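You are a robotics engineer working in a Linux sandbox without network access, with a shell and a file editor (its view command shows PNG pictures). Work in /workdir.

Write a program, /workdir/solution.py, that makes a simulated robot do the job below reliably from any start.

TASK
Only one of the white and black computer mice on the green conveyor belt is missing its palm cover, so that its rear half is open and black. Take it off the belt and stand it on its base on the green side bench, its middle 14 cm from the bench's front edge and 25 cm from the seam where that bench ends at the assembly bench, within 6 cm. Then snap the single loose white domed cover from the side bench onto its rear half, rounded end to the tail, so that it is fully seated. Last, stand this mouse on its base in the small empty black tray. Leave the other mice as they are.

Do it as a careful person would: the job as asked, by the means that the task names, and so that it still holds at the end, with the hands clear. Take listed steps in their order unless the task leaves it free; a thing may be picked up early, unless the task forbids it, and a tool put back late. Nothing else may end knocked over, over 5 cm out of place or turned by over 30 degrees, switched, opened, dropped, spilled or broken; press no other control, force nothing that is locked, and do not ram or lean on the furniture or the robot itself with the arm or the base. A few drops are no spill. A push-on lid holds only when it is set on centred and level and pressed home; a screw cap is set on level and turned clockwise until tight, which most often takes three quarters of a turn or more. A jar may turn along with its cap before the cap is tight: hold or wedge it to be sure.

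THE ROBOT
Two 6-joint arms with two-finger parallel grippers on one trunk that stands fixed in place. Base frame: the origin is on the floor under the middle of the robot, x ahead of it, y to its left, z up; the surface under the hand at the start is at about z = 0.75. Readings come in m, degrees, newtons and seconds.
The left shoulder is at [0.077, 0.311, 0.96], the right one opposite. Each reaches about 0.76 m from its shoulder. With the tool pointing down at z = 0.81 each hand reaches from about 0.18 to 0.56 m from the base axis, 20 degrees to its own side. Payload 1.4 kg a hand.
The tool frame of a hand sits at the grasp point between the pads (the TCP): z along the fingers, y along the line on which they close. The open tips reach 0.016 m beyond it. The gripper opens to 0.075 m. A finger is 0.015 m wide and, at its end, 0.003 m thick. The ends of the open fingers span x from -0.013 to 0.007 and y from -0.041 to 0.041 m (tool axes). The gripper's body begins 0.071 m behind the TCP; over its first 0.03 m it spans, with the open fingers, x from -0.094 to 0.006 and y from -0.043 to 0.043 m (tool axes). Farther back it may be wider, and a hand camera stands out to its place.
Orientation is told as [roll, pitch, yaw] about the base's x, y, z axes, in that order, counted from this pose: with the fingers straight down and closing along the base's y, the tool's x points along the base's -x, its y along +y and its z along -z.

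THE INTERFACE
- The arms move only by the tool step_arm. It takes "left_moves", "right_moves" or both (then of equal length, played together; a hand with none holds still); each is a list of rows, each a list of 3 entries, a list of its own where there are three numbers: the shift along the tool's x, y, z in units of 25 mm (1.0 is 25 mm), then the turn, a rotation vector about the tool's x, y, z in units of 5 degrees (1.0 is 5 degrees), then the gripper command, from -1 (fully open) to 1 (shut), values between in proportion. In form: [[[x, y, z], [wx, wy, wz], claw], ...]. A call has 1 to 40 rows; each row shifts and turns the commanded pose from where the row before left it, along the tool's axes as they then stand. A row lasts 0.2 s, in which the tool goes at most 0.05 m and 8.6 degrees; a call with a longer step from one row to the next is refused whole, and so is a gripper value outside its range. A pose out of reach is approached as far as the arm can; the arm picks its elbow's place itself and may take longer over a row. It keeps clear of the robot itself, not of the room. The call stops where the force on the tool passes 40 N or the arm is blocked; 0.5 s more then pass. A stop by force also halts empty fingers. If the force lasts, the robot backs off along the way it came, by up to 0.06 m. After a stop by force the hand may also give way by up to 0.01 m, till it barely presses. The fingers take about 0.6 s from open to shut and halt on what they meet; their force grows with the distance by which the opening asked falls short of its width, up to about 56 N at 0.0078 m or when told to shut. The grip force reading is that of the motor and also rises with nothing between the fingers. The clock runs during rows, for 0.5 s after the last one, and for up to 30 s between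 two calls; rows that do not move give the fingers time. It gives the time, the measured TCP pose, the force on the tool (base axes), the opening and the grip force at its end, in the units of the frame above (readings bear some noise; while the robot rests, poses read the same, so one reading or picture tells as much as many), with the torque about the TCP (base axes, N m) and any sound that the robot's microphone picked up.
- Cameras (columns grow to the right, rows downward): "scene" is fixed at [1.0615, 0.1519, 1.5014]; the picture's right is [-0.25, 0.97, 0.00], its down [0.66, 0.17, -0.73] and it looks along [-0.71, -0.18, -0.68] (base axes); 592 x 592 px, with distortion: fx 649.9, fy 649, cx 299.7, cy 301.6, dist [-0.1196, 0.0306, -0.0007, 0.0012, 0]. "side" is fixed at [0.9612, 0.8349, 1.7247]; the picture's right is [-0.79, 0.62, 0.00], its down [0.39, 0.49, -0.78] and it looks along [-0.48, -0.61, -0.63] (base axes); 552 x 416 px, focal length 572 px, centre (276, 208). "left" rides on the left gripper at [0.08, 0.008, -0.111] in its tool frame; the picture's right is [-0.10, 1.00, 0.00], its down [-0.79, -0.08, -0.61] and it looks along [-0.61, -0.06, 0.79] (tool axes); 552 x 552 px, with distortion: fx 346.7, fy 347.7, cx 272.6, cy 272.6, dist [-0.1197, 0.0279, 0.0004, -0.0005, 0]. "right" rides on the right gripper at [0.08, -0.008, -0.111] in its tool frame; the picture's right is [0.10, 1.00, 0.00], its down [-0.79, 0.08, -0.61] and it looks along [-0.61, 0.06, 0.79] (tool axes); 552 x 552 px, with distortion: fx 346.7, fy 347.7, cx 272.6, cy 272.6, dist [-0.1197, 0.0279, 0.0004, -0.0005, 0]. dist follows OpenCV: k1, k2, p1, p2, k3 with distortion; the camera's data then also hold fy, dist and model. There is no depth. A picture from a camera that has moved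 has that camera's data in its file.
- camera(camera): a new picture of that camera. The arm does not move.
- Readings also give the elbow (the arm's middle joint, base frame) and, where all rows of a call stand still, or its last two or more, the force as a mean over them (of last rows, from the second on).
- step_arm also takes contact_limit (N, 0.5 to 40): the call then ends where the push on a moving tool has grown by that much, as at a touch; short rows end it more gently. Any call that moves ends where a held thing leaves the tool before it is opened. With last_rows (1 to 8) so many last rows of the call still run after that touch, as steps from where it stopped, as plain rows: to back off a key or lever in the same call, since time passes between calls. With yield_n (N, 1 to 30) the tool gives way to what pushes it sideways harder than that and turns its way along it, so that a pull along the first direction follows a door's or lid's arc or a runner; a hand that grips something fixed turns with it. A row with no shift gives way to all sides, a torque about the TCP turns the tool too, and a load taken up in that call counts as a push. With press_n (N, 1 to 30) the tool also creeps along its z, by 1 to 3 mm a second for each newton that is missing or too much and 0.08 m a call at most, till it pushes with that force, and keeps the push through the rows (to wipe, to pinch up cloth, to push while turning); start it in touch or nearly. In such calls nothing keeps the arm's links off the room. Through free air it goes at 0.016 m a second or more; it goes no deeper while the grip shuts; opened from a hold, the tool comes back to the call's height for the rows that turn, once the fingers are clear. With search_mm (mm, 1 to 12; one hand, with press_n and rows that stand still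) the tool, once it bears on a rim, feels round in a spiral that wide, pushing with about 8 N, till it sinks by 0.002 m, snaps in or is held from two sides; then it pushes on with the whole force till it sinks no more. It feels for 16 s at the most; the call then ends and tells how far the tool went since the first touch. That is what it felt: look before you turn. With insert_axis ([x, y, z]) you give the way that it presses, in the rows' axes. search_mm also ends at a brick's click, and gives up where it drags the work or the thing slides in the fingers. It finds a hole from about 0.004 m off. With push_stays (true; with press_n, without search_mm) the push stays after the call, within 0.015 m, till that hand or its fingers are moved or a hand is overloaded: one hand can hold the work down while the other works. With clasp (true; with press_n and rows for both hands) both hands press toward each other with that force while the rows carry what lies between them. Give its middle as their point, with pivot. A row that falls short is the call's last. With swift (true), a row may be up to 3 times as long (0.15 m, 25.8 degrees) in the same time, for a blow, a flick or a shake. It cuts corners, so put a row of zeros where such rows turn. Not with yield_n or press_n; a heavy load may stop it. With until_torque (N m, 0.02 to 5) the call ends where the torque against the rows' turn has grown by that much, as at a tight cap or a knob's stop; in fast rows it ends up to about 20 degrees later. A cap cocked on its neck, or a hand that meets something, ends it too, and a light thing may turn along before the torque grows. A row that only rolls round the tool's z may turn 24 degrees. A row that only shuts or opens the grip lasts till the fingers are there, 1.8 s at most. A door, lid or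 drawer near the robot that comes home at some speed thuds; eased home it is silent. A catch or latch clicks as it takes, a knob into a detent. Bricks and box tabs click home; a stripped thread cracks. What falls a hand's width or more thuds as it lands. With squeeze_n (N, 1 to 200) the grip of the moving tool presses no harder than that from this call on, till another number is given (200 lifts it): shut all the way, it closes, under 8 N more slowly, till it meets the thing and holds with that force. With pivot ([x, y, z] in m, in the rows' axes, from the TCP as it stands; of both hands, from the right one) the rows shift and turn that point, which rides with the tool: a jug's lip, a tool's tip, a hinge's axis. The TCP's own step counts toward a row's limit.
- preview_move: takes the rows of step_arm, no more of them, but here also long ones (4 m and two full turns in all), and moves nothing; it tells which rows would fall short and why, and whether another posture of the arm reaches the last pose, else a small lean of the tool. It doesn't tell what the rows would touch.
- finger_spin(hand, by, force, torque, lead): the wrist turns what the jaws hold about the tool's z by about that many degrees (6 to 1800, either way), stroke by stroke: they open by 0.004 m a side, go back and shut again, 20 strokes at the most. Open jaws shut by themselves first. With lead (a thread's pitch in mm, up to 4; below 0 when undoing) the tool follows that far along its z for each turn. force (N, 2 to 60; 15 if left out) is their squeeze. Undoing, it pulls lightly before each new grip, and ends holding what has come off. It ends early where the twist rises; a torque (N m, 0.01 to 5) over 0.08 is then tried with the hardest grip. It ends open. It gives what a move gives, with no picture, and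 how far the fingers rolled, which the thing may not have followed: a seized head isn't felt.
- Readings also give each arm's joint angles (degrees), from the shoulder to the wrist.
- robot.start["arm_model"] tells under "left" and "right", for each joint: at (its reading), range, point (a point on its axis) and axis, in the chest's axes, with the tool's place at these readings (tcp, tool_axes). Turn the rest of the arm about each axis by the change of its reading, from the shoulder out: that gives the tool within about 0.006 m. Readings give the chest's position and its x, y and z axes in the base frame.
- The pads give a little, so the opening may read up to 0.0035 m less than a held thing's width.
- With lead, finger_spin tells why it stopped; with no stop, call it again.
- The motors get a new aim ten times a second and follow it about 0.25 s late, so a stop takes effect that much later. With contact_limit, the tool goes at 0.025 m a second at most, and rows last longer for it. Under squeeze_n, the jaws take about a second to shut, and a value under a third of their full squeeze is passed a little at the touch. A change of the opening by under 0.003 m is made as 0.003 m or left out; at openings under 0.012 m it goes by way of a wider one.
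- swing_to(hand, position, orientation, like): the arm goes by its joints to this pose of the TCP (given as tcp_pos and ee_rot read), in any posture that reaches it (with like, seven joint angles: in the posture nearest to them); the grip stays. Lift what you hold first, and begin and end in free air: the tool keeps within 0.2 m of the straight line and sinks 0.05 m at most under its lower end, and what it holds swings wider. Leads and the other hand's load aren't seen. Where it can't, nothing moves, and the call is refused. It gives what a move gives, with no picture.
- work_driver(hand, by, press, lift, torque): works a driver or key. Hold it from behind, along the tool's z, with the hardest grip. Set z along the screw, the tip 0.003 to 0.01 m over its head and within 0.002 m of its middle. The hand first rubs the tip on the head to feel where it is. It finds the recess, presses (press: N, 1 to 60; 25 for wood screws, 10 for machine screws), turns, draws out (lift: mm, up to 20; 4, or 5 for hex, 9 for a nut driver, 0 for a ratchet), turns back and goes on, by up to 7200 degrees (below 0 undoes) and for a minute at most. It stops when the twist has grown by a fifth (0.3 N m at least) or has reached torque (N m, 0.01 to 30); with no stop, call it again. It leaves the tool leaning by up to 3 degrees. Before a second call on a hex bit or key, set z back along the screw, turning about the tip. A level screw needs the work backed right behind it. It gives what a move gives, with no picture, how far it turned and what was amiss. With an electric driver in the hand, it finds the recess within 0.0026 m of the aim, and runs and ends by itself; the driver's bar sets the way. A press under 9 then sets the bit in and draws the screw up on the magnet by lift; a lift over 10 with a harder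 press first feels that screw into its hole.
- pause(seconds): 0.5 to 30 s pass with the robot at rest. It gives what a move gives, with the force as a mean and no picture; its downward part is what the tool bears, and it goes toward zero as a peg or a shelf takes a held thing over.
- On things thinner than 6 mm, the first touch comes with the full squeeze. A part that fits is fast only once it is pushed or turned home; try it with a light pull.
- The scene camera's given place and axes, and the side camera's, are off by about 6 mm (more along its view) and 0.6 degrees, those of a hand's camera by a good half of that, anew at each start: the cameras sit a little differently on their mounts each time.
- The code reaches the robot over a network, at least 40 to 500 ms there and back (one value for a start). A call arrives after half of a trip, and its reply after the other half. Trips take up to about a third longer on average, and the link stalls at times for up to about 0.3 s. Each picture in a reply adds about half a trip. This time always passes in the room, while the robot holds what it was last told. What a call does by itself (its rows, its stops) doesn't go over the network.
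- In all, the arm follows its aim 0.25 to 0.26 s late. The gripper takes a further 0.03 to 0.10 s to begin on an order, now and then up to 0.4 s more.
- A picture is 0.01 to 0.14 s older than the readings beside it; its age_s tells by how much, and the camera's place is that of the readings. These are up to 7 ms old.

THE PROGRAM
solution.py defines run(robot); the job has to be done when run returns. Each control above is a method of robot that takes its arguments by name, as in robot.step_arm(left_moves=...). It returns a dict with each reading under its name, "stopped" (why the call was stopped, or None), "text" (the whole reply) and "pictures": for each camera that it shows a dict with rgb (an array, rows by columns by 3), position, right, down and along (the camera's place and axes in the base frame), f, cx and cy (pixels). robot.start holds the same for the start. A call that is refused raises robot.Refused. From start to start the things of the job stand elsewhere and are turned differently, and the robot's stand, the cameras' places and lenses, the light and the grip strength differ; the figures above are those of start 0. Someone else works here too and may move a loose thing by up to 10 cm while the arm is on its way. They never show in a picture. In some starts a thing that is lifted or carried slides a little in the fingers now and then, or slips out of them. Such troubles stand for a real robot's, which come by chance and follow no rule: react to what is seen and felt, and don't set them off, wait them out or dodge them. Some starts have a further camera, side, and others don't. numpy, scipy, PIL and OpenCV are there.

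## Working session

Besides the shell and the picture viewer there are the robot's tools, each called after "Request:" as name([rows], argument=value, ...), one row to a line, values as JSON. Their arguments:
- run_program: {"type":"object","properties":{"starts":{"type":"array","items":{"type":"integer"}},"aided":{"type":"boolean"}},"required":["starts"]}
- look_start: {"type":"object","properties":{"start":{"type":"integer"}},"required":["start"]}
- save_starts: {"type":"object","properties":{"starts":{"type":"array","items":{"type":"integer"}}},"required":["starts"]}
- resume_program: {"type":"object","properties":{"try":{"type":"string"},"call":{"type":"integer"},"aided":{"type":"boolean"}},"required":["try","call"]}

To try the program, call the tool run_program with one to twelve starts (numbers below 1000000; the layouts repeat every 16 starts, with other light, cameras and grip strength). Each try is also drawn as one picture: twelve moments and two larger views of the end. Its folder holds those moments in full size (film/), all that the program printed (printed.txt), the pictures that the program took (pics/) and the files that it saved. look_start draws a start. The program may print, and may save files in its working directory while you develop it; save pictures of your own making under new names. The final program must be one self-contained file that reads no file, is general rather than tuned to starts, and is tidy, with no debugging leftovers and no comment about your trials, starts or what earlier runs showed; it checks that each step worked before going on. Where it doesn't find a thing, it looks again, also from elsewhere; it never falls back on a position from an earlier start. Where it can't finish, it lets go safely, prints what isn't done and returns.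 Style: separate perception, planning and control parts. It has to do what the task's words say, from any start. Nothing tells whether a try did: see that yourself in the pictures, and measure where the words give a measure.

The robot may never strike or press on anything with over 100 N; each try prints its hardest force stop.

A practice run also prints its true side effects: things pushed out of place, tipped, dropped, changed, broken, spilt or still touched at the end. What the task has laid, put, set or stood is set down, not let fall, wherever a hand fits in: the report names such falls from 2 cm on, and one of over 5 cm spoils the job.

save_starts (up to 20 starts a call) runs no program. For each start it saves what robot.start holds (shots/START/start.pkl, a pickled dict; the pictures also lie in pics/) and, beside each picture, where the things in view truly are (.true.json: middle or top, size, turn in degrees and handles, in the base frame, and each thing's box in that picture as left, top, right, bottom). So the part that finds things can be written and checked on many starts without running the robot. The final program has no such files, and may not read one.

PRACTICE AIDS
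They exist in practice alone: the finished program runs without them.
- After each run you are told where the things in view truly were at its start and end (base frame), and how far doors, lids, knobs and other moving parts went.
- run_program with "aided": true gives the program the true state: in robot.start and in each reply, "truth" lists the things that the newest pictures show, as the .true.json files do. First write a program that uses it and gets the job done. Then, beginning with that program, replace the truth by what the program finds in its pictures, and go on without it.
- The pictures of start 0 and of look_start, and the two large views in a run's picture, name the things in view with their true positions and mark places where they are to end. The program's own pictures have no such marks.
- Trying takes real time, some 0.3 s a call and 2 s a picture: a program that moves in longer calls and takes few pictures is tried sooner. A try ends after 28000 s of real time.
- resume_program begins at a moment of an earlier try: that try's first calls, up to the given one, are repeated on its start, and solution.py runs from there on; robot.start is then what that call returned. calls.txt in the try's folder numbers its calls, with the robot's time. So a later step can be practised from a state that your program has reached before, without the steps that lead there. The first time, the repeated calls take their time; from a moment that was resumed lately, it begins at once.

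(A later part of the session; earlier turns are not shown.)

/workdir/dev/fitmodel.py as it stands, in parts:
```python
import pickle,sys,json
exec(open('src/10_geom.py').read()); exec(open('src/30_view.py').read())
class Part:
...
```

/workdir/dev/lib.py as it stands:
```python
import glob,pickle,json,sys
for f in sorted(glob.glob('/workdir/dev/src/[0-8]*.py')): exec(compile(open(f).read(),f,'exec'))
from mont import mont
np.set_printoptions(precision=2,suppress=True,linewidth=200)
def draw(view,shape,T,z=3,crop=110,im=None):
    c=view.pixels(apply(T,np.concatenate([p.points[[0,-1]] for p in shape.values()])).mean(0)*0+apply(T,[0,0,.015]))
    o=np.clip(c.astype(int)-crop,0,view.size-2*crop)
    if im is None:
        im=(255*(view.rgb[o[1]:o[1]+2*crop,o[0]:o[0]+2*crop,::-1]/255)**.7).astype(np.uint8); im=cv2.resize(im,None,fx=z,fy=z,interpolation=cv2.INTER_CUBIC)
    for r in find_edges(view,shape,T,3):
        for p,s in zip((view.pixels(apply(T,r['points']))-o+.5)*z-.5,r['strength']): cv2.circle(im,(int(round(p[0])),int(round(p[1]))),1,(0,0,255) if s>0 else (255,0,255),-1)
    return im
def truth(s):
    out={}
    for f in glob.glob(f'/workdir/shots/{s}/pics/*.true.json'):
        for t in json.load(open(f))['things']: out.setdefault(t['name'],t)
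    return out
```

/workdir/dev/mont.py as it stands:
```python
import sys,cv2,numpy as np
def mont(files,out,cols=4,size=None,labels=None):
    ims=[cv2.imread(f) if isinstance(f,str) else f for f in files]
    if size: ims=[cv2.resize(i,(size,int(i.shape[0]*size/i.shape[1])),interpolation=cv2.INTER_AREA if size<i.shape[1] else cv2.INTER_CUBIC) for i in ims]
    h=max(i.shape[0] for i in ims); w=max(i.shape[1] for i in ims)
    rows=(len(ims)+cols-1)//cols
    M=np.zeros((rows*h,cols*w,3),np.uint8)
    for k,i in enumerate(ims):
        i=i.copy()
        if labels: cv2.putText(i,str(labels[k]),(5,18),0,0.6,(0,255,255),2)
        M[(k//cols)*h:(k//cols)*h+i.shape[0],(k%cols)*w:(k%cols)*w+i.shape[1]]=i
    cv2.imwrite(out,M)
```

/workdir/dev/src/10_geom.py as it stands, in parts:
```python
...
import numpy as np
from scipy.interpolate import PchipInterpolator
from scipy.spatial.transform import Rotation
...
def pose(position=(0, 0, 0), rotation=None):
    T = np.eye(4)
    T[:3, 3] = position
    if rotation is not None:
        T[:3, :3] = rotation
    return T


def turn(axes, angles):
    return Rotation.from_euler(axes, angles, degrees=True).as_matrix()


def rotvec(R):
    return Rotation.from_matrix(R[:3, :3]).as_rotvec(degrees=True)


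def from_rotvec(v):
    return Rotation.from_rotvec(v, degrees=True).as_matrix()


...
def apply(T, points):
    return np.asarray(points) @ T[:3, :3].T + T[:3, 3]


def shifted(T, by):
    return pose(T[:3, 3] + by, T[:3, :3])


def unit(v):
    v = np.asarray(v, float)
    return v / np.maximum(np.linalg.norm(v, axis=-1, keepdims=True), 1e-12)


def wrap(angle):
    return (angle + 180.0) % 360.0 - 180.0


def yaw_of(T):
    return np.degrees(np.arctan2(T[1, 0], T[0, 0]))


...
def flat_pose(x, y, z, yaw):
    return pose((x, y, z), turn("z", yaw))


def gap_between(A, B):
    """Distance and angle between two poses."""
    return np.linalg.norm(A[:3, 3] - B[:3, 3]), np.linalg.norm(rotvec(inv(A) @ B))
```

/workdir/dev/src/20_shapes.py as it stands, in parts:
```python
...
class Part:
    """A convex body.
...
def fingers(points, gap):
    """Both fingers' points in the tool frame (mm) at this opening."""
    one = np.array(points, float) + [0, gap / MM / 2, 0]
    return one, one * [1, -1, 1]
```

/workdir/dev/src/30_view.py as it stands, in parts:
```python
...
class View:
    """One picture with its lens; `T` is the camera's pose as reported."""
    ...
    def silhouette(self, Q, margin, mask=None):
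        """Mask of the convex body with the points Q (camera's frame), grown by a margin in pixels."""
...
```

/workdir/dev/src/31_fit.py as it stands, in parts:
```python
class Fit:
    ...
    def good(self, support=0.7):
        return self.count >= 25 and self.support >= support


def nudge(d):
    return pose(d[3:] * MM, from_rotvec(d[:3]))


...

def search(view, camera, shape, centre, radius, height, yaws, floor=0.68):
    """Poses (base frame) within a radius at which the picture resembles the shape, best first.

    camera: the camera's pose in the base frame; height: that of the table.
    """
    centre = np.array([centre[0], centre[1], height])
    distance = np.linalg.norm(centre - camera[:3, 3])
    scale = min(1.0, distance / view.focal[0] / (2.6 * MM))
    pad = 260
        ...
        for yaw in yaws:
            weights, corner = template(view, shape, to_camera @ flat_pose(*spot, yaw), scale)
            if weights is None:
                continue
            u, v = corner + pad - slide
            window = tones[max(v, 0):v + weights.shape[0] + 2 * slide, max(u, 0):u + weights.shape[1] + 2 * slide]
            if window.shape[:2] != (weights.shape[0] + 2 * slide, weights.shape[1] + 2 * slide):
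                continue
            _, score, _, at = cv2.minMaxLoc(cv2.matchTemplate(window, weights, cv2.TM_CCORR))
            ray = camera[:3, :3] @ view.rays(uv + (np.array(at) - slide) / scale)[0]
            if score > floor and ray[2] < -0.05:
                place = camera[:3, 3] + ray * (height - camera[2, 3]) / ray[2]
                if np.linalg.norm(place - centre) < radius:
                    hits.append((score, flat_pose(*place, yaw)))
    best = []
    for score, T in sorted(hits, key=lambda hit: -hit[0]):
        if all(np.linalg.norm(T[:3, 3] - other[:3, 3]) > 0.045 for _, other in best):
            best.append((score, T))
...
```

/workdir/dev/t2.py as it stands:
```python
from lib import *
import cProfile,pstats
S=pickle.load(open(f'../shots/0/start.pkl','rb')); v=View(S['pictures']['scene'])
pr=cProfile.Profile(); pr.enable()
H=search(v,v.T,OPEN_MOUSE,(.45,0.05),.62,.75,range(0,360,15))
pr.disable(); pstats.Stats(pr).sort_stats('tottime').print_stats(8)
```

```bash
cd /workdir/dev; export OMP_NUM_THREADS=1 OPENBLAS_NUM_THREADS=1
python - <<'E'
import re
p='src/31_fit.py'; s=open(p).read()
s=s.replace("""            _, score, _, at = cv2.minMaxLoc(cv2.matchTemplate(window, weights, cv2.TM_CCORR))
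""","""            _, score, _, at = cv2.minMaxLoc(correlate(window, weights))
""")
s=s.replace('''def search(view''','''def correlate(window, weights):
    size = [fft.next_fast_len(n, True) for n in window.shape[:2]]
    spectrum = fft.rfft2(window, size, (0, 1)) * fft.rfft2(weights, size, (0, 1)).conj()
    rows, columns, _ = np.subtract(window.shape, weights.shape) + 1
    return fft.irfft2(spectrum.sum(2), size)[:rows, :columns]


def search(view''')
open(p,'w').write(s)
p='src/10_geom.py'; s=open(p).read()
s=s.replace("from scipy.interpolate","from scipy import fft\nfrom scipy.interpolate")
open(p,'w').write(s)
E
cat > src/40_kin.py <<'E'
# ======================================================================================
# Planning: the arms' kinematics. Joints: swing, shoulder, elbow, wrist pitch, roll, spin
# ======================================================================================

ARM_FOOT = {"left": np.array([0.06, 0.3]), "right": np.array([0.06, -0.3])}
SHOULDER_OUT, SHOULDER_HEIGHT = 0.02, 0.96
UPPER_ARM, FOREARM, WRIST_LINK = 0.264, 0.2522, 0.074
ELBOW_STRAIGHT = 13.76
WRIST_TO_TCP = np.array([0.044, 0.0, 0.1663])
DOWN = np.diag([-1.0, 1.0, -1.0])
JOINT_LOW = np.array([-140, -88, 22, -88, -88, -118])
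JOINT_HIGH = np.array([140, 118, 175, 88, 88, 118])


def joints_for(side, T):
    """The joint angles for a tool pose; out of reach, those of the stretched arm."""
    wrist = apply(T, -WRIST_TO_TCP)
    dx, dy = wrist[:2] - ARM_FOOT[side]
    swing = np.degrees(np.arctan2(dy, dx))
    R = turn("z", -swing) @ T[:3, :3] @ DOWN
    pitch, roll, spin = np.arctan2(R[0, 2], R[2, 2]), -np.arcsin(R[1, 2]), np.arctan2(R[1, 0], R[1, 1])
    out = np.hypot(dx, dy) + WRIST_LINK * np.sin(pitch) - SHOULDER_OUT
    up = wrist[2] + WRIST_LINK * np.cos(pitch) - SHOULDER_HEIGHT
    bend = np.arccos(np.clip((out ** 2 + up ** 2 - UPPER_ARM ** 2 - FOREARM ** 2) / (2 * UPPER_ARM * FOREARM), -1, 1))
    upper = np.arctan2(out, up) - np.arctan2(FOREARM * np.sin(bend), UPPER_ARM + FOREARM * np.cos(bend))
    upper, elbow = np.degrees(upper), np.degrees(bend) + ELBOW_STRAIGHT
    return np.array([swing, upper, elbow, np.degrees(pitch) + 180 - upper - elbow, np.degrees(roll), np.degrees(spin)])


def tool_at(side, q):
    swing, upper, elbow, flex, roll, spin = q
    pitch = upper + elbow + flex - 180
    angles = np.radians([upper, upper + elbow - ELBOW_STRAIGHT, pitch])
    links = np.array([UPPER_ARM, FOREARM, -WRIST_LINK])
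    wrist = turn("z", swing) @ [SHOULDER_OUT + links @ np.sin(angles), 0, SHOULDER_HEIGHT + links @ np.cos(angles)]
    R = turn("z", swing) @ turn("YXZ", [pitch, roll, spin]) @ DOWN
    return pose(wrist + [*ARM_FOOT[side], 0] + R @ WRIST_TO_TCP, R)


def joint_room(side, T):
    """How many degrees the joint nearest to its limit has left at this pose; negative if out of reach."""
    q = joints_for(side, T)
    return min((q - JOINT_LOW).min(), (JOINT_HIGH - q).min())


def straight_path(side, A, B, shares):
    """Poses from A to B on a straight line, turning about the vertical the way that the wrist allows."""
    x, y, z, w = Rotation.from_matrix(B[:3, :3] @ A[:3, :3].T).as_quat()
    change = joints_for(side, B) - joints_for(side, A)
    by_joints = change[0] + change[5]
    twist = by_joints + wrap(2 * np.degrees(np.arctan2(z, w)) - by_joints)
    rest = rotvec(A[:3, :3].T @ turn("z", -twist) @ B[:3, :3])
    return [pose(A[:3, 3] + s * (B[:3, 3] - A[:3, 3]), turn("z", s * twist) @ A[:3, :3] @ from_rotvec(s * rest))
            for s in shares]
E
cat > t3.py <<'E'
from lib import *
log=pickle.load(open('../runs/003_start1/log.pkl','rb'))
e=[]
for r in log[::4]:
    for h in ('left','right'):
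        T=pose(r[h+'_tcp_pos'],turn('xyz',r[h+'_ee_rot'])@DOWN); q=joints_for(h,T); j=np.array(r[h+'_joint angles']); sg=-1 if h=='left' else 1
        qq=np.array([sg*j[0],j[1],j[3],j[4],-sg*(j[5]-90),-sg*j[6]])
        e.append(np.r_[q-qq,gap_between(tool_at(h,q),T)])
e=np.array(e); print(e.mean(0),abs(e).max(0))
t=time.time(); [joints_for('left',T) for i in range(1000)]; print(time.time()-t)
E
python t3.py; timeout 100 python t2.py | head -12; cat fitfinger.py; ls ../runs/003_start1 ../runs/004_start0
```

```text
[ 0.   -0.01  0.   -0.02 -0.03 -0.04  0.    0.  ] [0.06 0.07 0.11 0.12 0.1  0.1  0.   0.  ]
0.057787418365478516
         706621 function calls (706605 primitive calls) in 4.273 seconds

   Ordered by: internal time
   List reduced from 151 to 8 due to restriction <8>

   ncalls  tottime  percall  cumtime  percall filename:lineno(function)
     3264    0.751    0.000    0.752    0.000 {built-in method scipy.fft._pocketfft.pypocketfft.r2c}
    24758    0.529    0.000    0.529    0.000 {method 'reduce' of 'numpy.ufunc' objects}
     6637    0.406    0.000    0.494    0.000 /workdir/dev/src/30_view.py:26(pixels)
     1632    0.333    0.000    1.688    0.001 /workdir/dev/src/31_fit.py:60(template)
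     1632    0.161    0.000    0.161    0.000 {built-in method scipy.fft._pocketfft.pypocketfft.c2r}
        1    0.138    0.138    4.273    4.273 /workdir/dev/src/31_fit.py:90(search)
from fitmodel import *
from mont import mont
np.set_printoptions(precision=2,suppress=True,linewidth=200)
DOWN=np.diag([-1.,1,-1])
def tool(r,h): return pose(r[h+'_tcp_pos'],turn('xyz',r[h+'_ee_rot'])@DOWN)
V=[];Tc=[];mounts={'left':[],'right':[]}
for s in range(16):
    S=pickle.load(open(f'../shots/{s}/start.pkl','rb'))
    for h in ('left','right'):
        v=View(S['pictures'][h]); M=inv(tool(S,h))@v.T; mounts[h].append(M); V.append(v); Tc.append(M)
for h in mounts: print(h,np.mean(mounts[h],0).round(4).tolist(),np.std(mounts[h],0).max())
# z, near x, far x, thickness
F0=dict(f=[[16,6,-2,3],[0,6.3,-9,7],[-15,6.5,-15,12]],inner=[0,0,0])
def fingers(P):
    out={}
    for n,s in (('a',1),('b',-1)):
        g=[[[x,s*(37.45+y),z] for x,y in ((xn,i),(xn,t),(xf,i),(xf,3))] for (z,xn,xf,t),i in zip(P['f'],P['inner'])]
        p=Part(g,'dark'); p.open[-4:]=True; out[n]=p
    return out
sig=np.r_[np.array([[1e-3,1e-3,3,1],[1e-3,1e-3,4,3],[1e-3,1e-3,5,3]]).ravel(),1,1,1]
import fitmodel
N=len(V)
P,o,c=fit(fingers,F0,sig,V,Tc,[np.eye(4)],[(n,0) for n in range(N)],[14,12,10,8,6,5,4,3,3,2,2],vs=(.05,2),osig=[1e-3]*6)
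print(P);print(c[:,3:].mean(0),c[:,3:].std(0)); print(c[:,3:].T)
ims=[draw(V[n],fingers(P),inv(Tc[n])@delta(c[n]),z=2,crop=130)[130:390] for n in range(0,24,2)]
ims=[draw(V[n],fingers(P),inv(Tc[n])@delta(c[n]),z=2,crop=130)[130:390] for n in [0,1,2,3,5,7,10,11,24]]
mont(ims,'m1.png',3)
../runs/003_start1:
calls.txt
film
film.png
log.pkl
pics
printed.txt
solution.py

../runs/004_start0:
calls.txt
film
film.png
log.pkl
pics
printed.txt
solution.py
steps.pkl
```

```bash
cd /workdir/dev; export OMP_NUM_THREADS=1 OPENBLAS_NUM_THREADS=1
cat > src/32_locate.py <<'E'
def locate(view, shape, guess, radius=0.03, spread=15, support=0.7):
    """The pose (base frame) of a thing that lies within a radius and a spread of turns of the guess, or None."""
    to_camera = inv(view.T)
    hits = search(view, inv(guess) @ view.T, shape, (0, 0), radius, 0.0, np.arange(-spread, spread + 1, 15), 0.5)
    fits = [fit_shape(view, shape, to_camera @ guess @ T, (4, 4, 8, 10, 10, 8))
            for T in [np.eye(4)] + [T for _, T in hits[:3]]]
    best = max(fits, key=lambda fit: fit.support * min(fit.count, 60))
    return view.T @ best.T if best.good(support) else None


E
cat > src/60_arm.py <<'E'
# ======================================================================================
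# Control: one arm with its gripper and camera
# ======================================================================================

JOINT_FRICTION = np.array([0.2, 0.7, 0.45, 0.3, 0.33, 0.28])    # how far each joint trails its aim, in degrees
FULL_GAP = 0.075


class Trouble(Exception):
    """A step did not work."""


class Arm:
    """Poses are in the base frame as this arm reports it; its camera measures things in that same frame."""

    def __init__(self, robot, side):
        self.robot, self.side = robot, side
        self.claw = -1.0
        self.lag_up, self.lag_down = JOINT_FRICTION.copy(), -JOINT_FRICTION
        self.read(robot.start)
        self.aim = self.T
        self.given_mount = inv(self.T) @ View(robot.start["pictures"][side]).T
        self.mount, self.mount_fits = self.given_mount, []

    def read(self, reply):
        side = self.side
        self.T = pose(reply[side + "_tcp_pos"], turn("xyz", reply[side + "_ee_rot"]) @ DOWN)
        self.gap = reply[side + "_finger_gap"]
        self.reply = reply

    def send(self, aims, **options):
        """Plays a list of commanded poses; returns why that was stopped, if it was."""
        for first in range(0, len(aims), 40):
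            rows = []
            for aim in aims[first:first + 40]:
                step = inv(self.aim) @ aim
                rows.append([(step[:3, 3] / 0.025).tolist(), (rotvec(step) / 5).tolist(), self.claw])
                self.aim = aim
            self.read(self.robot.step_arm(**{self.side + "_moves": rows}, **options))
            if self.reply["stopped"]:
                self.aim = self.T
                return self.reply["stopped"]
        return None

    def aims_for(self, target, speed):
        """Commanded poses that take the tool straight to the target, each joint led by its friction."""
        distance, _ = gap_between(self.T, target)
        sweep = abs(joints_for(self.side, target) - joints_for(self.side, self.T))
        angle = max(gap_between(self.T, target)[1], sweep[0] + sweep[5])
        count = int(np.ceil(max(distance / (0.2 * speed), angle / 5.0))) + 1
        steps = np.minimum(1.0, np.minimum(np.arange(count) + 1, np.arange(count, 0, -1)) / 2)
        path = straight_path(self.side, self.T, target, np.cumsum(steps) / steps.sum())
        q, lead, aims = joints_for(self.side, self.T), np.zeros(6), []
        for T in path:
            before, q = q, joints_for(self.side, T)
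            lead = np.clip(lead + (q - before) / 0.08, -1, 1)
            aims.append(tool_at(self.side, q + (self.lag_up * (1 + lead) + self.lag_down * (1 - lead)) / 2))
        return aims, lead

    def glide(self, target, speed=0.12, **options):
        """One straight move. In free air, it learns from how far each joint ended up behind its aim."""
        before = joints_for(self.side, self.T)
        aims, lead = self.aims_for(target, speed)
        stopped = self.send(aims, **options)
        if not stopped and not options:
            q = joints_for(self.side, self.T)
            lag = joints_for(self.side, self.aim) - q
            rising = (lead > 0.9) & ((q - before > 0.15) | (lag > self.lag_up))
            falling = (lead < -0.9) & ((q - before < -0.15) | (lag < self.lag_down))
            news = np.clip(rising * (lag - self.lag_up) + falling * (lag - self.lag_down), -1, 1)
            self.lag_up += news * np.where(rising, 1.0, 0.7)
            self.lag_down += news * np.where(falling, 1.0, 0.7)
        return stopped

    def move(self, target, speed=0.12, within=4 * MM):
        """Goes to a pose through free air, and corrects until it is there."""
        if joint_room(self.side, target) < 0:
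            raise Trouble("a pose is out of reach")
        for _ in range(4):
            if self.glide(target, speed):
                raise Trouble("the %s arm met something" % self.side)
            distance, angle = gap_between(self.T, target)
            if distance < within and angle < 0.4 + 300 * within:
                return

    def grip(self, gap, squeeze=None):
        self.claw = float(np.clip(1 - 2 * gap / FULL_GAP, -1, 1))
        self.send([self.aim] * 6, **({"squeeze_n": squeeze} if squeeze else {}))

    def look(self):
        """A picture of the hand's camera, with the hand itself masked."""
        view = View(self.robot.camera(camera=self.side)["pictures"][self.side])
        tool = view.T @ inv(self.given_mount)
        if self.claw == -1 and len(self.mount_fits) < 5:
            self.calibrate(view)
        view.T, view.tool = tool @ self.mount, tool
        tips, roots = fingers(np.reshape(FINGER_TIP, (-1, 3)), self.gap), fingers(FINGER_ROOT, self.gap)
        for body in [np.r_[tip, root[:3]] for tip, root in zip(tips, roots)] + list(roots) + [np.array(PALM)]:
            view.silhouette(apply(inv(self.mount), body * MM), 3, view.hidden)
        return view

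    def calibrate(self, view):
        """Finds how the camera really sits from the open fingertips in its picture."""
        shape = {str(k): Part(tip, "dark", open_end=-1) for k, tip in enumerate(fingers(FINGER_TIP, self.gap))}
        guess = inv(self.given_mount)
        fit = fit_shape(view, shape, guess, (0.3, 0.3, 0.3, 4, 4, 4), (16, 12, 9, 6, 4, 3, 2, 2), 2.0)
        if fit.good(0.75):
            self.mount_fits.append(np.r_[rotvec(inv(guess) @ fit.T), (inv(guess) @ fit.T)[:3, 3] / MM])
            self.mount = inv(guess @ nudge(np.median(self.mount_fits, 0)))


E
cat > tail.py <<'E'


# ---------------- development only ----------------
import pickle, os
np.set_printoptions(precision=2, suppress=True, linewidth=200)
LOG = []
class Spy:
    def __init__(self, robot):
        self._r = robot; self.start = robot.start; self.Refused = robot.Refused; self.n = 0; self.truth = {}
    def __getattr__(self, name):
        f = getattr(self._r, name)
        def g(**kw):
            r = f(**kw); self.n += 1
            for t in r.get('truth') or []: self.truth[t['name']] = t
            e = {k: v for k, v in r.items() if k not in ('pictures', 'truth')}
            if 'stopped' in r and (r['stopped'] or 'sound' in r.get('text', '') or 'click' in r.get('text', '')):
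                print('   !', self.n, name, r['stopped'], [l for l in r['text'].split('\n') if not l.startswith(('left_', 'right_', 'chest', 't:'))])
            LOG.append(dict(kind='call', n=self.n, name=name, kw=kw, reply=e, truth=r.get('truth')))
            return r
        return g
_look = Arm.look
def look(self):
    v = _look(self)
    v.n = self.robot.n
    LOG.append(dict(kind='view', n=v.n, side=self.side, rgb=cv2.imencode('.png', v.rgb.astype(np.uint8))[1], T=v.T, tool=v.tool, focal=v.focal, centre=v.centre, dist=v.dist,
                    hidden=np.packbits(v.hidden), gap=self.gap, mount=self.mount))
    return v
Arm.look = look
_fit = fit_shape
def fit_shape(view, shape, T0, *a, **k):
    f = _fit(view, shape, T0, *a, **k)
    name = [n for n, s in globals().items() if s is shape and n.isupper()]
    if name and hasattr(view, 'n'): LOG.append(dict(kind='fit', n=view.n, shape=name[0], T0=T0, T=f.T, support=f.support, count=f.count))
    return f
def six(T): return np.r_[T[:3, 3] / MM, rotvec(T)].round(1)
_run = run
def run(robot):
    try: _run(Spy(robot))
    finally: pickle.dump(LOG, open('log.pkl', 'wb'))
E
cat > exp1.py <<'E'
def tool_on(y, z, flip=False, tilt=0):
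    return pose((0, y * MM, z * MM), turn('z', -90 if flip else 90) @ turn('y', -tilt) @ DOWN)
def tr(robot, name):
    t = robot.truth.get(name)
    return t and (t.get('centre', t.get('top')), t.get('yaw'), t.get('tilt'))
def approach(arm, shape, thing, grasp, heights):
    for h in heights:
        tgt = shifted(thing @ grasp, h * MM * thing[:3, 2])
        arm.move(tgt, 0.12 if h > 30 else 0.04, 4 * MM if h > 60 else 1 * MM)
        v = arm.look(); new = locate(v, shape, thing, 0.05 if h > 60 else 0.02, support=0.5)
        print(arm.robot.n, 'h', h, 'err', six(inv(tgt) @ arm.T), 'thing moved', None if new is None else six(inv(thing) @ new), 'lag', arm.lag_down, arm.lag_up)
        if new is not None: thing = new
    return thing
def run(robot):
    L = Arm(robot, 'left'); sv = View(robot.start['pictures']['scene'])
    mouse = search(sv, sv.T, OPEN_MOUSE, (.6, .2), .25, .75, range(0, 360, 15))[0][1]
    cover = search(sv, sv.T, COVER, (.34, 0), .15, .75, range(0, 360, 30))[0][1]
    mouse = sv.T @ fit_shape(sv, OPEN_MOUSE, inv(sv.T) @ mouse, (.01, .01, 15, 10, 10, .01), (4, 3, 2, 2), 1.5).T
    cover = sv.T @ fit_shape(sv, COVER, inv(sv.T) @ cover, (.01, .01, 15, 10, 10, .01), (4, 3, 2, 2), 1.5).T
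    goal = cover[:2, 3] + [0, .16]
    options = [(t, f, tool_on(20, 20, f, t)) for t in range(0, 55, 5) for f in (False, True)]
    tilt, flip, grasp = next(o for o in options if joint_room('left', mouse @ o[2]) > 10)
    print('mouse', six(mouse), 'tilt', tilt, flip)
    L.move(shifted(mouse @ grasp, (-.04, 0, .17)), within=.01)
    mouse = approach(L, OPEN_MOUSE, mouse, grasp, (100, 50, 15, 0))
    print('mount', np.array(L.mount_fits))
    L.grip(0, 15); print('gap', L.gap, L.reply['left_grip_force'])
    m = locate(L.look(), OPEN_MOUSE, mouse, .02); print('shut: moved', six(inv(mouse) @ m), tr(robot, 'loose-covered mouse')); held = inv(L.T) @ m
    L.move(shifted(L.T, .025 * UP), .05)
    m = locate(L.look(), OPEN_MOUSE, L.T @ held, .02); print('lift: moved', six(inv(L.T @ held) @ m), tr(robot, 'loose-covered mouse')); held = inv(L.T) @ m
    place = flat_pose(*goal, .775, 90 if flip else -90); place[:3, :3] = turn('z', yaw_of(place) - yaw_of(m)) @ m[:3, :3]
    L.move(place @ inv(held), .1)
    L.look(); print('over goal', six(L.T @ held), tr(robot, 'loose-covered mouse'), L.reply['left_wrist_force'])
    s = L.glide(shifted(L.T, -.045 * UP), .015, contact_limit=4)
    L.look(); print('down', s, six(L.T @ held), tr(robot, 'loose-covered mouse'), L.reply['left_wrist_force'])
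    L.grip(1); mouse = locate(L.look(), OPEN_MOUSE, L.T @ held, .02); print('open', six(mouse), tr(robot, 'loose-covered mouse'))
    L.move(shifted(L.T, .06 * UP), .05); mouse = locate(L.look(), OPEN_MOUSE, mouse, .02); print('up', six(mouse), tr(robot, 'loose-covered mouse'), L.lag_down, L.lag_up)
    cg = inv(SEAT) @ tool_on(24, 34)
    L.move(shifted(cover @ cg, (-.03, 0, .1)))
    cover = approach(L, COVER, cover, cg, (80, 40, 12, 0))
    L.grip(0, 10); print('gap', L.gap, L.reply['left_grip_force'])
    c = locate(L.look(), COVER, cover, .02, support=.4); print('shut: moved', six(inv(cover) @ c), tr(robot, 'white palm cover')); held = inv(L.T) @ c
    L.move(shifted(L.T, .05 * UP), .05)
    c = locate(L.look(), COVER, L.T @ held, .02, support=.4); print('lift: moved', six(inv(L.T @ held) @ c), tr(robot, 'white palm cover')); held = inv(L.T) @ c
    for h in (45, 30, 20, 12, 6, 3):
        L.move(shifted(mouse @ SEAT, h * MM * mouse[:3, 2]) @ inv(held), .1 if h > 40 else .03, 1 * MM)
        v = L.look(); c = locate(v, COVER, L.T @ held, .01, support=.4)
        if c is not None: held = inv(L.T) @ c
        v.silhouette(apply(inv(v.T) @ L.T @ held, COVER['cover'].points), 3, v.hidden)
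        m = locate(v, OPEN_MOUSE, mouse, .02, support=.4)
        if m is not None: mouse = m
        print(robot.n, h, c is not None, m is not None, 'cover in seat', six(inv(mouse @ SEAT) @ L.T @ held), 'held', six(held), tr(robot, 'white palm cover'), tr(robot, 'loose-covered mouse'), L.reply['left_wrist_force'])
    for k in range(2):
        L.send([L.aim] * 15, press_n=8 + 10 * k); print(L.reply['text']); L.aim = L.T
        v = L.look(); c = locate(v, COVER, L.T @ held, .01, support=.4); m = locate(v, OPEN_MOUSE, mouse, .02, support=.3)
        print(robot.n, 'pressed', None if c is None or m is None else six(inv(m @ SEAT) @ c), tr(robot, 'white palm cover'), tr(robot, 'loose-covered mouse'))
    L.grip(1); L.move(shifted(L.T, .05 * UP), .05); L.look()
E
cat > build.sh <<'E'
#!/bin/bash
# usage: build.sh [extra files...]
cd /workdir/dev; cat src/[0-8]*.py "$@" > ../solution.py; python -m py_compile ../solution.py && wc -l ../solution.py
E
chmod +x build.sh; ./build.sh exp1.py tail.py
```

```text
699 ../solution.py
```

Request:
run_program(starts=[1], aided=true)

```text
start 1: the program crashed; ended at 0 s after 0 calls; force stops 0; side effects: none; picture: runs/005_start1/film.png
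truly, at the start (base frame, m): loose-covered mouse middle [0.527, 0.21, 0.772], turned -153.0 degrees; side bench top [0.29, 0.13, 0.75], turned -90.0 degrees; black tray top [0.233, -0.307, 0.754], turned 3.0 degrees; bag of light guides middle [0.305, 0.55, 0.798], turned -90.0 degrees; frosted light guide middle [0.465, -0.165, 0.757], turned -81.0 degrees; frosted light guide middle [0.48, -0.188, 0.759], turned 0.0 degrees; frosted light guide middle [0.495, -0.189, 0.758], turned -134.0 degrees; frosted light guide middle [0.505, -0.214, 0.77], turned -180.0 degrees; frosted light guide middle [0.498, -0.201, 0.76], turned -110.0 degrees; frosted light guide middle [0.493, -0.175, 0.752], turned -157.0 degrees; white palm cover middle [0.29, -0.02, 0.762], turned -90.0 degrees; frosted light guide middle [0.506, -0.218, 0.761], turned -111.0 degrees; frosted light guide middle [0.52, -0.202, 0.767], turned 52.0 degrees; frosted light guide middle [0.512, -0.224, 0.754], turned -131.0 degrees; frosted light guide middle [0.52, -0.225, 0.762], turned -8.0 degrees; frosted light guide middle [0.55, -0.192, 0.766], turned -148.0 degrees
truly, at the end (base frame, m): loose-covered mouse middle [0.527, 0.21, 0.772], turned -153.0 degrees; side bench top [0.29, 0.13, 0.75], turned -90.0 degrees; black tray top [0.233, -0.307, 0.754], turned 3.0 degrees; bag of light guides middle [0.305, 0.55, 0.798], turned -90.0 degrees; frosted light guide middle [0.465, -0.165, 0.757], turned -81.0 degrees; frosted light guide middle [0.48, -0.188, 0.759], turned 0.0 degrees; frosted light guide middle [0.495, -0.189, 0.758], turned -134.0 degrees; frosted light guide middle [0.505, -0.214, 0.77], turned -180.0 degrees; frosted light guide middle [0.498, -0.201, 0.76], turned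 -110.0 degrees; frosted light guide middle [0.493, -0.175, 0.752], turned -157.0 degrees; white palm cover middle [0.29, -0.02, 0.762], turned -90.0 degrees; frosted light guide middle [0.506, -0.218, 0.761], turned -111.0 degrees; frosted light guide middle [0.52, -0.202, 0.767], turned 52.0 degrees; frosted light guide middle [0.512, -0.224, 0.754], turned -131.0 degrees; frosted light guide middle [0.52, -0.225, 0.762], turned -8.0 degrees; frosted light guide middle [0.55, -0.192, 0.766], turned -148.0 degrees
mouse [ 527.6  205.5  750.    -0.     0.  -152.9] tilt 0 False
Traceback (most recent call last):
  File "solution.py", line 698, in run
    try: _run(Spy(robot))
         ~~~~^^^^^^^^^^^^
  File "solution.py", line 627, in run
    L.move(shifted(mouse @ grasp, (-.04, 0, .17)), within=.01)
    ~~~~~~^^^^^^^^^^^^^^^^^^^^^^^^^^^^^^^^^^^^^^^^^^^^^^^^^^^^
  File "solution.py", line 570, in move
    raise Trouble("a pose is out of reach")
<run_path>.Trouble: a pose is out of reach
```

```bash
cd /workdir/dev; cat > src/41_plan.py <<'E'
def tool_rotation(heading, tilt):
    """Fingers down, leaning towards the heading; the camera is on the side away from it."""
    return turn("z", heading) @ turn("y", -tilt) @ DOWN


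def viewpoint(side, mount, place, heading, distance):
    """A tool pose from which the hand's camera sees a place above the fingers, looking roughly along the heading."""
    options = []
    for by in range(-180, 180, 15):
        for tilt in (0, 10, 20, 30):
            R = tool_rotation(heading + by, tilt)
            ray = R @ mount[:3, :3] @ unit([0, -0.2, 1])
            T = pose(place - distance * ray - R @ mount[:3, 3], R)
            if joint_room(side, T) > 5:
                options.append((abs(by) + 1.5 * tilt, T))
    return min(options, key=lambda option: option[0])[1] if options else None


E
python - <<'E'
p='exp1.py'; s=open(p).read()
s=s.replace("L.move(shifted(mouse @ grasp, (-.04, 0, .17)), within=.01)","L.move(viewpoint('left', L.mount, mouse[:3, 3], yaw_of(mouse @ grasp) + 180, .25), within=.01); mouse = locate(L.look(), OPEN_MOUSE, mouse, .12); print(six(mouse))")
s=s.replace("(100, 50, 15, 0)","(50, 15, 0)").replace("(80, 40, 12, 0)","(40, 12, 0)")
s=s.replace("L.move(shifted(cover @ cg, (-.03, 0, .1)))","L.move(viewpoint('left', L.mount, cover[:3, 3], yaw_of(cover @ cg) + 180, .22)); cover = locate(L.look(), COVER, cover, .12, 30); print(six(cover))")
open(p,'w').write(s)
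E
./build.sh exp1.py tail.py
```

```text
717 ../solution.py
```

Request:
run_program(starts=[1], aided=true)

```text
start 1: the program crashed; ended at 6 s after 2 calls; force stops 0; side effects: none; picture: runs/006_start1/film.png
truly, at the start (base frame, m): loose-covered mouse middle [0.527, 0.21, 0.772], turned -153.0 degrees; side bench top [0.29, 0.13, 0.75], turned -90.0 degrees; black tray top [0.233, -0.307, 0.754], turned 3.0 degrees; bag of light guides middle [0.305, 0.55, 0.798], turned -90.0 degrees; frosted light guide middle [0.465, -0.165, 0.757], turned -81.0 degrees; frosted light guide middle [0.48, -0.188, 0.759], turned 0.0 degrees; frosted light guide middle [0.495, -0.189, 0.758], turned -134.0 degrees; frosted light guide middle [0.505, -0.214, 0.77], turned -180.0 degrees; frosted light guide middle [0.498, -0.201, 0.76], turned -110.0 degrees; frosted light guide middle [0.493, -0.175, 0.752], turned -157.0 degrees; white palm cover middle [0.29, -0.02, 0.762], turned -90.0 degrees; frosted light guide middle [0.506, -0.218, 0.761], turned -111.0 degrees; frosted light guide middle [0.52, -0.202, 0.767], turned 52.0 degrees; frosted light guide middle [0.512, -0.224, 0.754], turned -131.0 degrees; frosted light guide middle [0.52, -0.225, 0.762], turned -8.0 degrees; frosted light guide middle [0.55, -0.192, 0.766], turned -148.0 degrees
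truly, at the end (base frame, m): loose-covered mouse middle [0.527, 0.21, 0.772], turned -153.0 degrees; side bench top [0.29, 0.13, 0.75], turned -90.0 degrees; black tray top [0.233, -0.307, 0.754], turned 3.0 degrees; yellow speed button middle [0.523, 0.219, 0.787], slid to -0.0 (shut 0.0, open 0.001); left mouse button middle [0.499, 0.226, 0.78], turned to -0.0 degrees (shut 0.0, open 1.0); right mouse button middle [0.531, 0.242, 0.78], turned to -0.0 degrees (shut 0.0, open 1.0); scroll wheel middle [0.512, 0.241, 0.777], turned to -0.0 degrees (shut 0.0, open 360.0); frosted light guide middle [0.532, 0.201, 0.781], turned -153.0 degrees; yellow thumb button middle [0.494, 0.208, 0.775], slid to -0.0 (shut 0.0, open 0.001); yellow thumb button middle [0.538, 0.319, 0.775], slid to -0.0 (shut 0.0, open 0.001); left mouse button middle [0.524, 0.332, 0.78], turned to -0.0 degrees (shut 0.0, open 1.0); yellow speed button middle [0.541, 0.35, 0.787], slid to -0.0 (shut 0.0, open 0.001); scroll wheel middle [0.516, 0.35, 0.777], turned to -0.0 degrees (shut 0.0, open 360.0); frosted light guide middle [0.561, 0.35, 0.781], turned -90.0 degrees; finished mouse middle [0.551, 0.35, 0.772], turned -90.0 degrees; right mouse button middle [0.524, 0.368, 0.78], turned to -0.0 degrees (shut 0.0, open 1.0)
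truly, parts that move: yellow speed button slides from 0 (shut) to 1 (open) mm: -0 at the start, -0 to -0 on the way, -0 at the end; left mouse button turns from 0 (shut) to 1 (open) degrees: -0 at the start, -0 to -0 on the way, -0 at the end; right mouse button turns from 0 (shut) to 1 (open) degrees: -0 at the start, -0 to -0 on the way, -0 at the end; scroll wheel turns from 0 (shut) to 360 (open) degrees: -0 at the start, -0 to -0 on the way, -0 at the end; yellow thumb button slides from 0 (shut) to 1 (open) mm: -0 at the start, -0 to -0 on the way, -0 at the end; left mouse button turns from 0 (shut) to 1 (open) degrees: -0 at the start, -0 to -0 on the way, -0 at the end; scroll wheel turns from 0 (shut) to 360 (open) degrees: -0 at the start, -0 to -0 on the way, -0 at the end; right mouse button turns from 0 (shut) to 1 (open) degrees: -0 at the start, -0 to -0 on the way, -0 at the end
mouse [ 527.6  205.5  750.    -0.     0.  -152.9] tilt 0 False
[ 522.   217.9  753.5   -3.7    3.3 -152.5]
Traceback (most recent call last):
  File "solution.py", line 716, in run
    try: _run(Spy(robot))
         ~~~~^^^^^^^^^^^^
  File "solution.py", line 646, in run
    mouse = approach(L, OPEN_MOUSE, mouse, grasp, (50, 15, 0))
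  File "solution.py", line 630, in approach
    arm.move(tgt, 0.12 if h > 30 else 0.04, 4 * MM if h > 60 else 1 * MM)
    ~~~~~~~~^^^^^^^^^^^^^^^^^^^^^^^^^^^^^^^^^^^^^^^^^^^^^^^^^^^^^^^^^^^^^
  File "solution.py", line 588, in move
    raise Trouble("a pose is out of reach")
<run_path>.Trouble: a pose is out of reach
```

```bash
cd /workdir/dev; python - <<'E'
p='exp1.py'; s=open(p).read()
s=s.replace("    mouse = approach(L, OPEN","""    tilt, flip, grasp = next(o for o in options if joint_room('left', mouse @ o[2]) > 12 and joint_room('left', shifted(mouse @ o[2], .05 * UP)) > 8); print(tilt, flip)
    mouse = approach(L, OPEN""")
open(p,'w').write(s)
E
./build.sh exp1.py tail.py
```

```text
718 ../solution.py
```

Request:
run_program(starts=[1], aided=true)

```text
start 1: the program crashed; ended at 65 s after 59 calls; force stops 0; side effects: mouse/cap is still touched; picture: runs/007_start1/film.png
truly, at the start (base frame, m): loose-covered mouse middle [0.527, 0.21, 0.772], turned -153.0 degrees; side bench top [0.29, 0.13, 0.75], turned -90.0 degrees; black tray top [0.233, -0.307, 0.754], turned 3.0 degrees; bag of light guides middle [0.305, 0.55, 0.798], turned -90.0 degrees; frosted light guide middle [0.465, -0.165, 0.757], turned -81.0 degrees; frosted light guide middle [0.48, -0.188, 0.759], turned 0.0 degrees; frosted light guide middle [0.495, -0.189, 0.758], turned -134.0 degrees; frosted light guide middle [0.505, -0.214, 0.77], turned -180.0 degrees; frosted light guide middle [0.498, -0.201, 0.76], turned -110.0 degrees; frosted light guide middle [0.493, -0.175, 0.752], turned -157.0 degrees; white palm cover middle [0.29, -0.02, 0.762], turned -90.0 degrees; frosted light guide middle [0.506, -0.218, 0.761], turned -111.0 degrees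; frosted light guide middle [0.52, -0.202, 0.767], turned 52.0 degrees; frosted light guide middle [0.512, -0.224, 0.754], turned -131.0 degrees; frosted light guide middle [0.52, -0.225, 0.762], turned -8.0 degrees; frosted light guide middle [0.55, -0.192, 0.766], turned -148.0 degrees
truly, at the end (base frame, m): loose-covered mouse middle [0.295, 0.126, 0.769], turned -90.0 degrees; side bench top [0.29, 0.13, 0.75], turned -90.0 degrees; black tray top [0.233, -0.307, 0.754], turned 3.0 degrees; white palm cover middle [0.304, -0.028, 0.764], turned -90.0 degrees; yellow thumb button middle [0.283, 0.095, 0.772], slid to -0.0 (shut 0.0, open 0.001); left mouse button middle [0.269, 0.108, 0.777], turned to -0.0 degrees (shut 0.0, open 1.0); yellow speed button middle [0.286, 0.126, 0.784], slid to -0.0 (shut 0.0, open 0.001); frosted light guide middle [0.306, 0.126, 0.778], turned -90.0 degrees; scroll wheel middle [0.261, 0.126, 0.774], turned to -0.0 degrees (shut 0.0, open 360.0); right mouse button middle [0.269, 0.144, 0.777], turned to -0.0 degrees (shut 0.0, open 1.0); frosted light guide middle [0.465, -0.165, 0.757], turned -81.0 degrees; frosted light guide middle [0.48, -0.188, 0.759], turned 0.0 degrees; left mouse button middle [0.508, 0.026, 0.78], turned to -0.0 degrees (shut 0.0, open 1.0); scroll wheel middle [0.505, 0.046, 0.777], turned to -0.0 degrees (shut 0.0, open 360.0); yellow thumb button middle [0.518, 0.01, 0.775], slid to -0.0 (shut 0.0, open 0.001); frosted light guide middle [0.495, -0.189, 0.758], turned -134.0 degrees
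truly, parts that move: yellow speed button slides from 0 (shut) to 1 (open) mm: -0 at the start, -0 to -0 on the way, -0 at the end; left mouse button turns from 0 (shut) to 1 (open) degrees: -0 at the start, -0 to -0 on the way, -0 at the end; right mouse button turns from 0 (shut) to 1 (open) degrees: -0 at the start, -0 to -0 on the way, -0 at the end; scroll wheel turns from 0 (shut) to 360 (open) degrees: -0 at the start, -0 to -0 on the way, -0 at the end; yellow thumb button slides from 0 (shut) to 1 (open) mm: -0 at the start, -0 to -0 on the way, -0 at the end; left mouse button turns from 0 (shut) to 1 (open) degrees: -0 at the start, -0 to -0 on the way, -0 at the end; scroll wheel turns from 0 (shut) to 360 (open) degrees: -0 at the start, -0 to -0 on the way, -0 at the end; right mouse button turns from 0 (shut) to 1 (open) degrees: -0 at the start, -0 to -0 on the way, -0 at the end
long as the tool got"]
down stopped in row 2 (left hand): the force on the tool changed by as much as was asked; the commanded pose now lies on the row's line, as far along as the tool got [295.  133.2 777.2  -3.5   0.2 -90.1] ([0.296, 0.128, 0.797], -91.0, 4) [-1.7, 0.9, -0.2]
open [292.9 133.3 750.3  -0.7   3.4 -89.8] ([0.295, 0.126, 0.769], -90.0, 0)
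up [290.5 135.1 751.1  -0.5   3.4 -89.8] ([0.295, 0.126, 0.769], -90.0, 0) [-0.04 -0.65 -0.28 -0.11 -0.64 -0.25] [ 0.23  0.75  0.16 -0.17 -0.04  0.09]
[294.   -8.2 744.7   0.4   3.9 -89.8]
41 h 40 err [ 4.7 13.6 -2.7 -1.   1.1 -0.2] thing moved [1.  5.1 0.8 0.4 0.4 2.3] lag [-4.14  3.14 -7.98  3.13  0.69  3.34] [-3.53  6.17 -5.74  3.73  1.44  4.2 ]
46 h 12 err [-2.7 -1.4 -0.8  0.3 -0.5  0.2] thing moved [-0.4  0.5  0.8  0.1 -0.7 -1.2] lag [-3.66  3.16 -9.82  4.28  0.84  3.49] [-3.29  6.2  -7.03  4.53  1.43  3.83]
51 h 0 err [-1.2 -1.4  0.1 -0.3 -0.1  0.1] thing moved [-2.2  3.4 -0.2 -0.  -0.  -2.5] lag [ -3.65   4.09 -10.1    2.87   1.24   3.64] [-3.39  6.8  -8.24  3.21  1.81  4.02]
gap 0.0651 7.5
shut: moved [3.6 2.2 1.6 1.3 0.8 1.8] ([0.298, -0.02, 0.763], -90.0, 10)
lift: moved [ 0.3 -0.1  0.4 -0.1  0.7  0.5] ([0.304, -0.028, 0.764], -90.0, 11)
Traceback (most recent call last):
  File "solution.py", line 717, in run
    try: _run(Spy(robot))
         ~~~~^^^^^^^^^^^^
  File "solution.py", line 668, in run
    L.move(shifted(mouse @ SEAT, h * MM * mouse[:3, 2]) @ inv(held), .1 if h > 40 else .03, 1 * MM)
    ~~~~~~^^^^^^^^^^^^^^^^^^^^^^^^^^^^^^^^^^^^^^^^^^^^^^^^^^^^^^^^^^^^^^^^^^^^^^^^^^^^^^^^^^^^^^^^^
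  File "solution.py", line 590, in move
    if self.glide(target, speed):
       ~~~~~~~~~~^^^^^^^^^^^^^^^
  File "solution.py", line 574, in glide
    stopped = self.send(aims, **options)
  File "solution.py", line 549, in send
    self.read(self.robot.step_arm(**{self.side + "_moves": rows}, **options))
              ~~~~~~~~~~~~~~~~~~~^^^^^^^^^^^^^^^^^^^^^^^^^^^^^^^^^^^^^^^^^^^
  File "solution.py", line 692, in g
    r = f(**kw); self.n += 1
Refused: row 1 steps farther than a row can; nothing moved
```

```bash
cd /workdir; cut -c1-330 runs/007_start1/printed.txt | head -24; cut -c1-200 runs/007_start1/calls.txt | sed -n 22,40p
```

```text
mouse [ 527.6  205.5  750.    -0.     0.  -152.9] tilt 0 False
[ 521.9  217.8  753.4   -3.7    3.4 -152.5]
5 False
7 h 50 err [ 1.1  0.9 -0.7  0.3  0.1 -0.4] thing moved [-3.9  2.   2.8  0.2  0.1  0.3] lag [-0.12 -1.83  1.12 -1.18 -0.18 -0.42] [ 0.26 -0.43  1.55 -0.95  0.5   0.02]
12 h 15 err [ 0.2  0.3 -2.   0.2  0.  -0.1] thing moved [-0.3  1.  -0.8  0.1 -0.1  0.1] lag [-0.18 -1.33  0.72 -0.53 -0.05 -0.29] [ 0.17  0.5   0.97 -0.44  0.59  0.13]
17 h 0 err [ 0.2  0.1  1.4 -0.  -0.1 -0.1] thing moved [ 0.1  0.9 -0.4  0.   0.1 -0.1] lag [-0.19 -1.25 -1.12  0.54 -0.3  -0.33] [ 0.16  0.61 -0.46  0.8   0.42  0.07]
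mount [[ 0.15 -0.03 -0.04 -4.19 -2.12 -0.96]
 [ 0.14 -0.02 -0.06 -4.17 -2.12 -0.92]
 [ 0.15 -0.06 -0.02 -4.14 -2.11 -1.03]]
gap 0.0654 11.8
shut: moved [-0.6  0.4  0.2 -0.   0.   0.1] ([0.528, 0.211, 0.772], -153.0, 0)
lift: moved [ 0.3 -0.2 -0.1 -0.   0.  -0.1] ([0.528, 0.211, 0.799], -153.0, 0)
over goal [295.9 132.2 777.9  -3.5  -0.1 -90.2] ([0.296, 0.127, 0.797], -91.0, 4) [-2.7, 1.3, -2.0]
   ! 26 step_arm stopped in row 2 (left hand): the force on the tool changed by as much as was asked; the commanded pose now lies on the row's line, as far along as the tool got ["left joints allow a turn about the tool's z of: [150.0, -90.0]", "stopped in row 2 (left hand): the force on the tool changed by as much as was asked;
down stopped in row 2 (left hand): the force on the tool changed by as much as was asked; the commanded pose now lies on the row's line, as far along as the tool got [295.  133.2 777.2  -3.5   0.2 -90.1] ([0.296, 0.128, 0.797], -91.0, 4) [-1.7, 0.9, -0.2]
open [292.9 133.3 750.3  -0.7   3.4 -89.8] ([0.295, 0.126, 0.769], -90.0, 0)
up [290.5 135.1 751.1  -0.5   3.4 -89.8] ([0.295, 0.126, 0.769], -90.0, 0) [-0.04 -0.65 -0.28 -0.11 -0.64 -0.25] [ 0.23  0.75  0.16 -0.17 -0.04  0.09]
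[294.   -8.2 744.7   0.4   3.9 -89.8]
41 h 40 err [ 4.7 13.6 -2.7 -1.   1.1 -0.2] thing moved [1.  5.1 0.8 0.4 0.4 2.3] lag [-4.14  3.14 -7.98  3.13  0.69  3.34] [-3.53  6.17 -5.74  3.73  1.44  4.2 ]
46 h 12 err [-2.7 -1.4 -0.8  0.3 -0.5  0.2] thing moved [-0.4  0.5  0.8  0.1 -0.7 -1.2] lag [-3.66  3.16 -9.82  4.28  0.84  3.49] [-3.29  6.2  -7.03  4.53  1.43  3.83]
51 h 0 err [-1.2 -1.4  0.1 -0.3 -0.1  0.1] thing moved [-2.2  3.4 -0.2 -0.  -0.  -2.5] lag [ -3.65   4.09 -10.1    2.87   1.24   3.64] [-3.39  6.8  -8.24  3.21  1.81  4.02]
gap 0.0651 7.5
shut: moved [3.6 2.2 1.6 1.3 0.8 1.8] ([0.298, -0.02, 0.763], -90.0, 10)
lift: moved [ 0.3 -0.1  0.4 -0.1  0.7  0.5] ([0.304, -0.028, 0.764], -90.0, 11)
22 29.4 s step_arm
23 30.4 s step_arm
24 31.3 s step_arm
25 31.4 s camera
26 32.7 s step_arm
27 32.7 s camera
28 34.7 s step_arm
29 34.8 s camera
30 37.2 s step_arm
31 37.2 s camera
32 39.8 s step_arm
33 40.8 s step_arm
34 41.7 s step_arm
35 42.9 s step_arm
36 42.9 s camera
37 44.4 s step_arm
38 45.5 s step_arm
39 46.7 s step_arm
40 47.9 s step_arm
```

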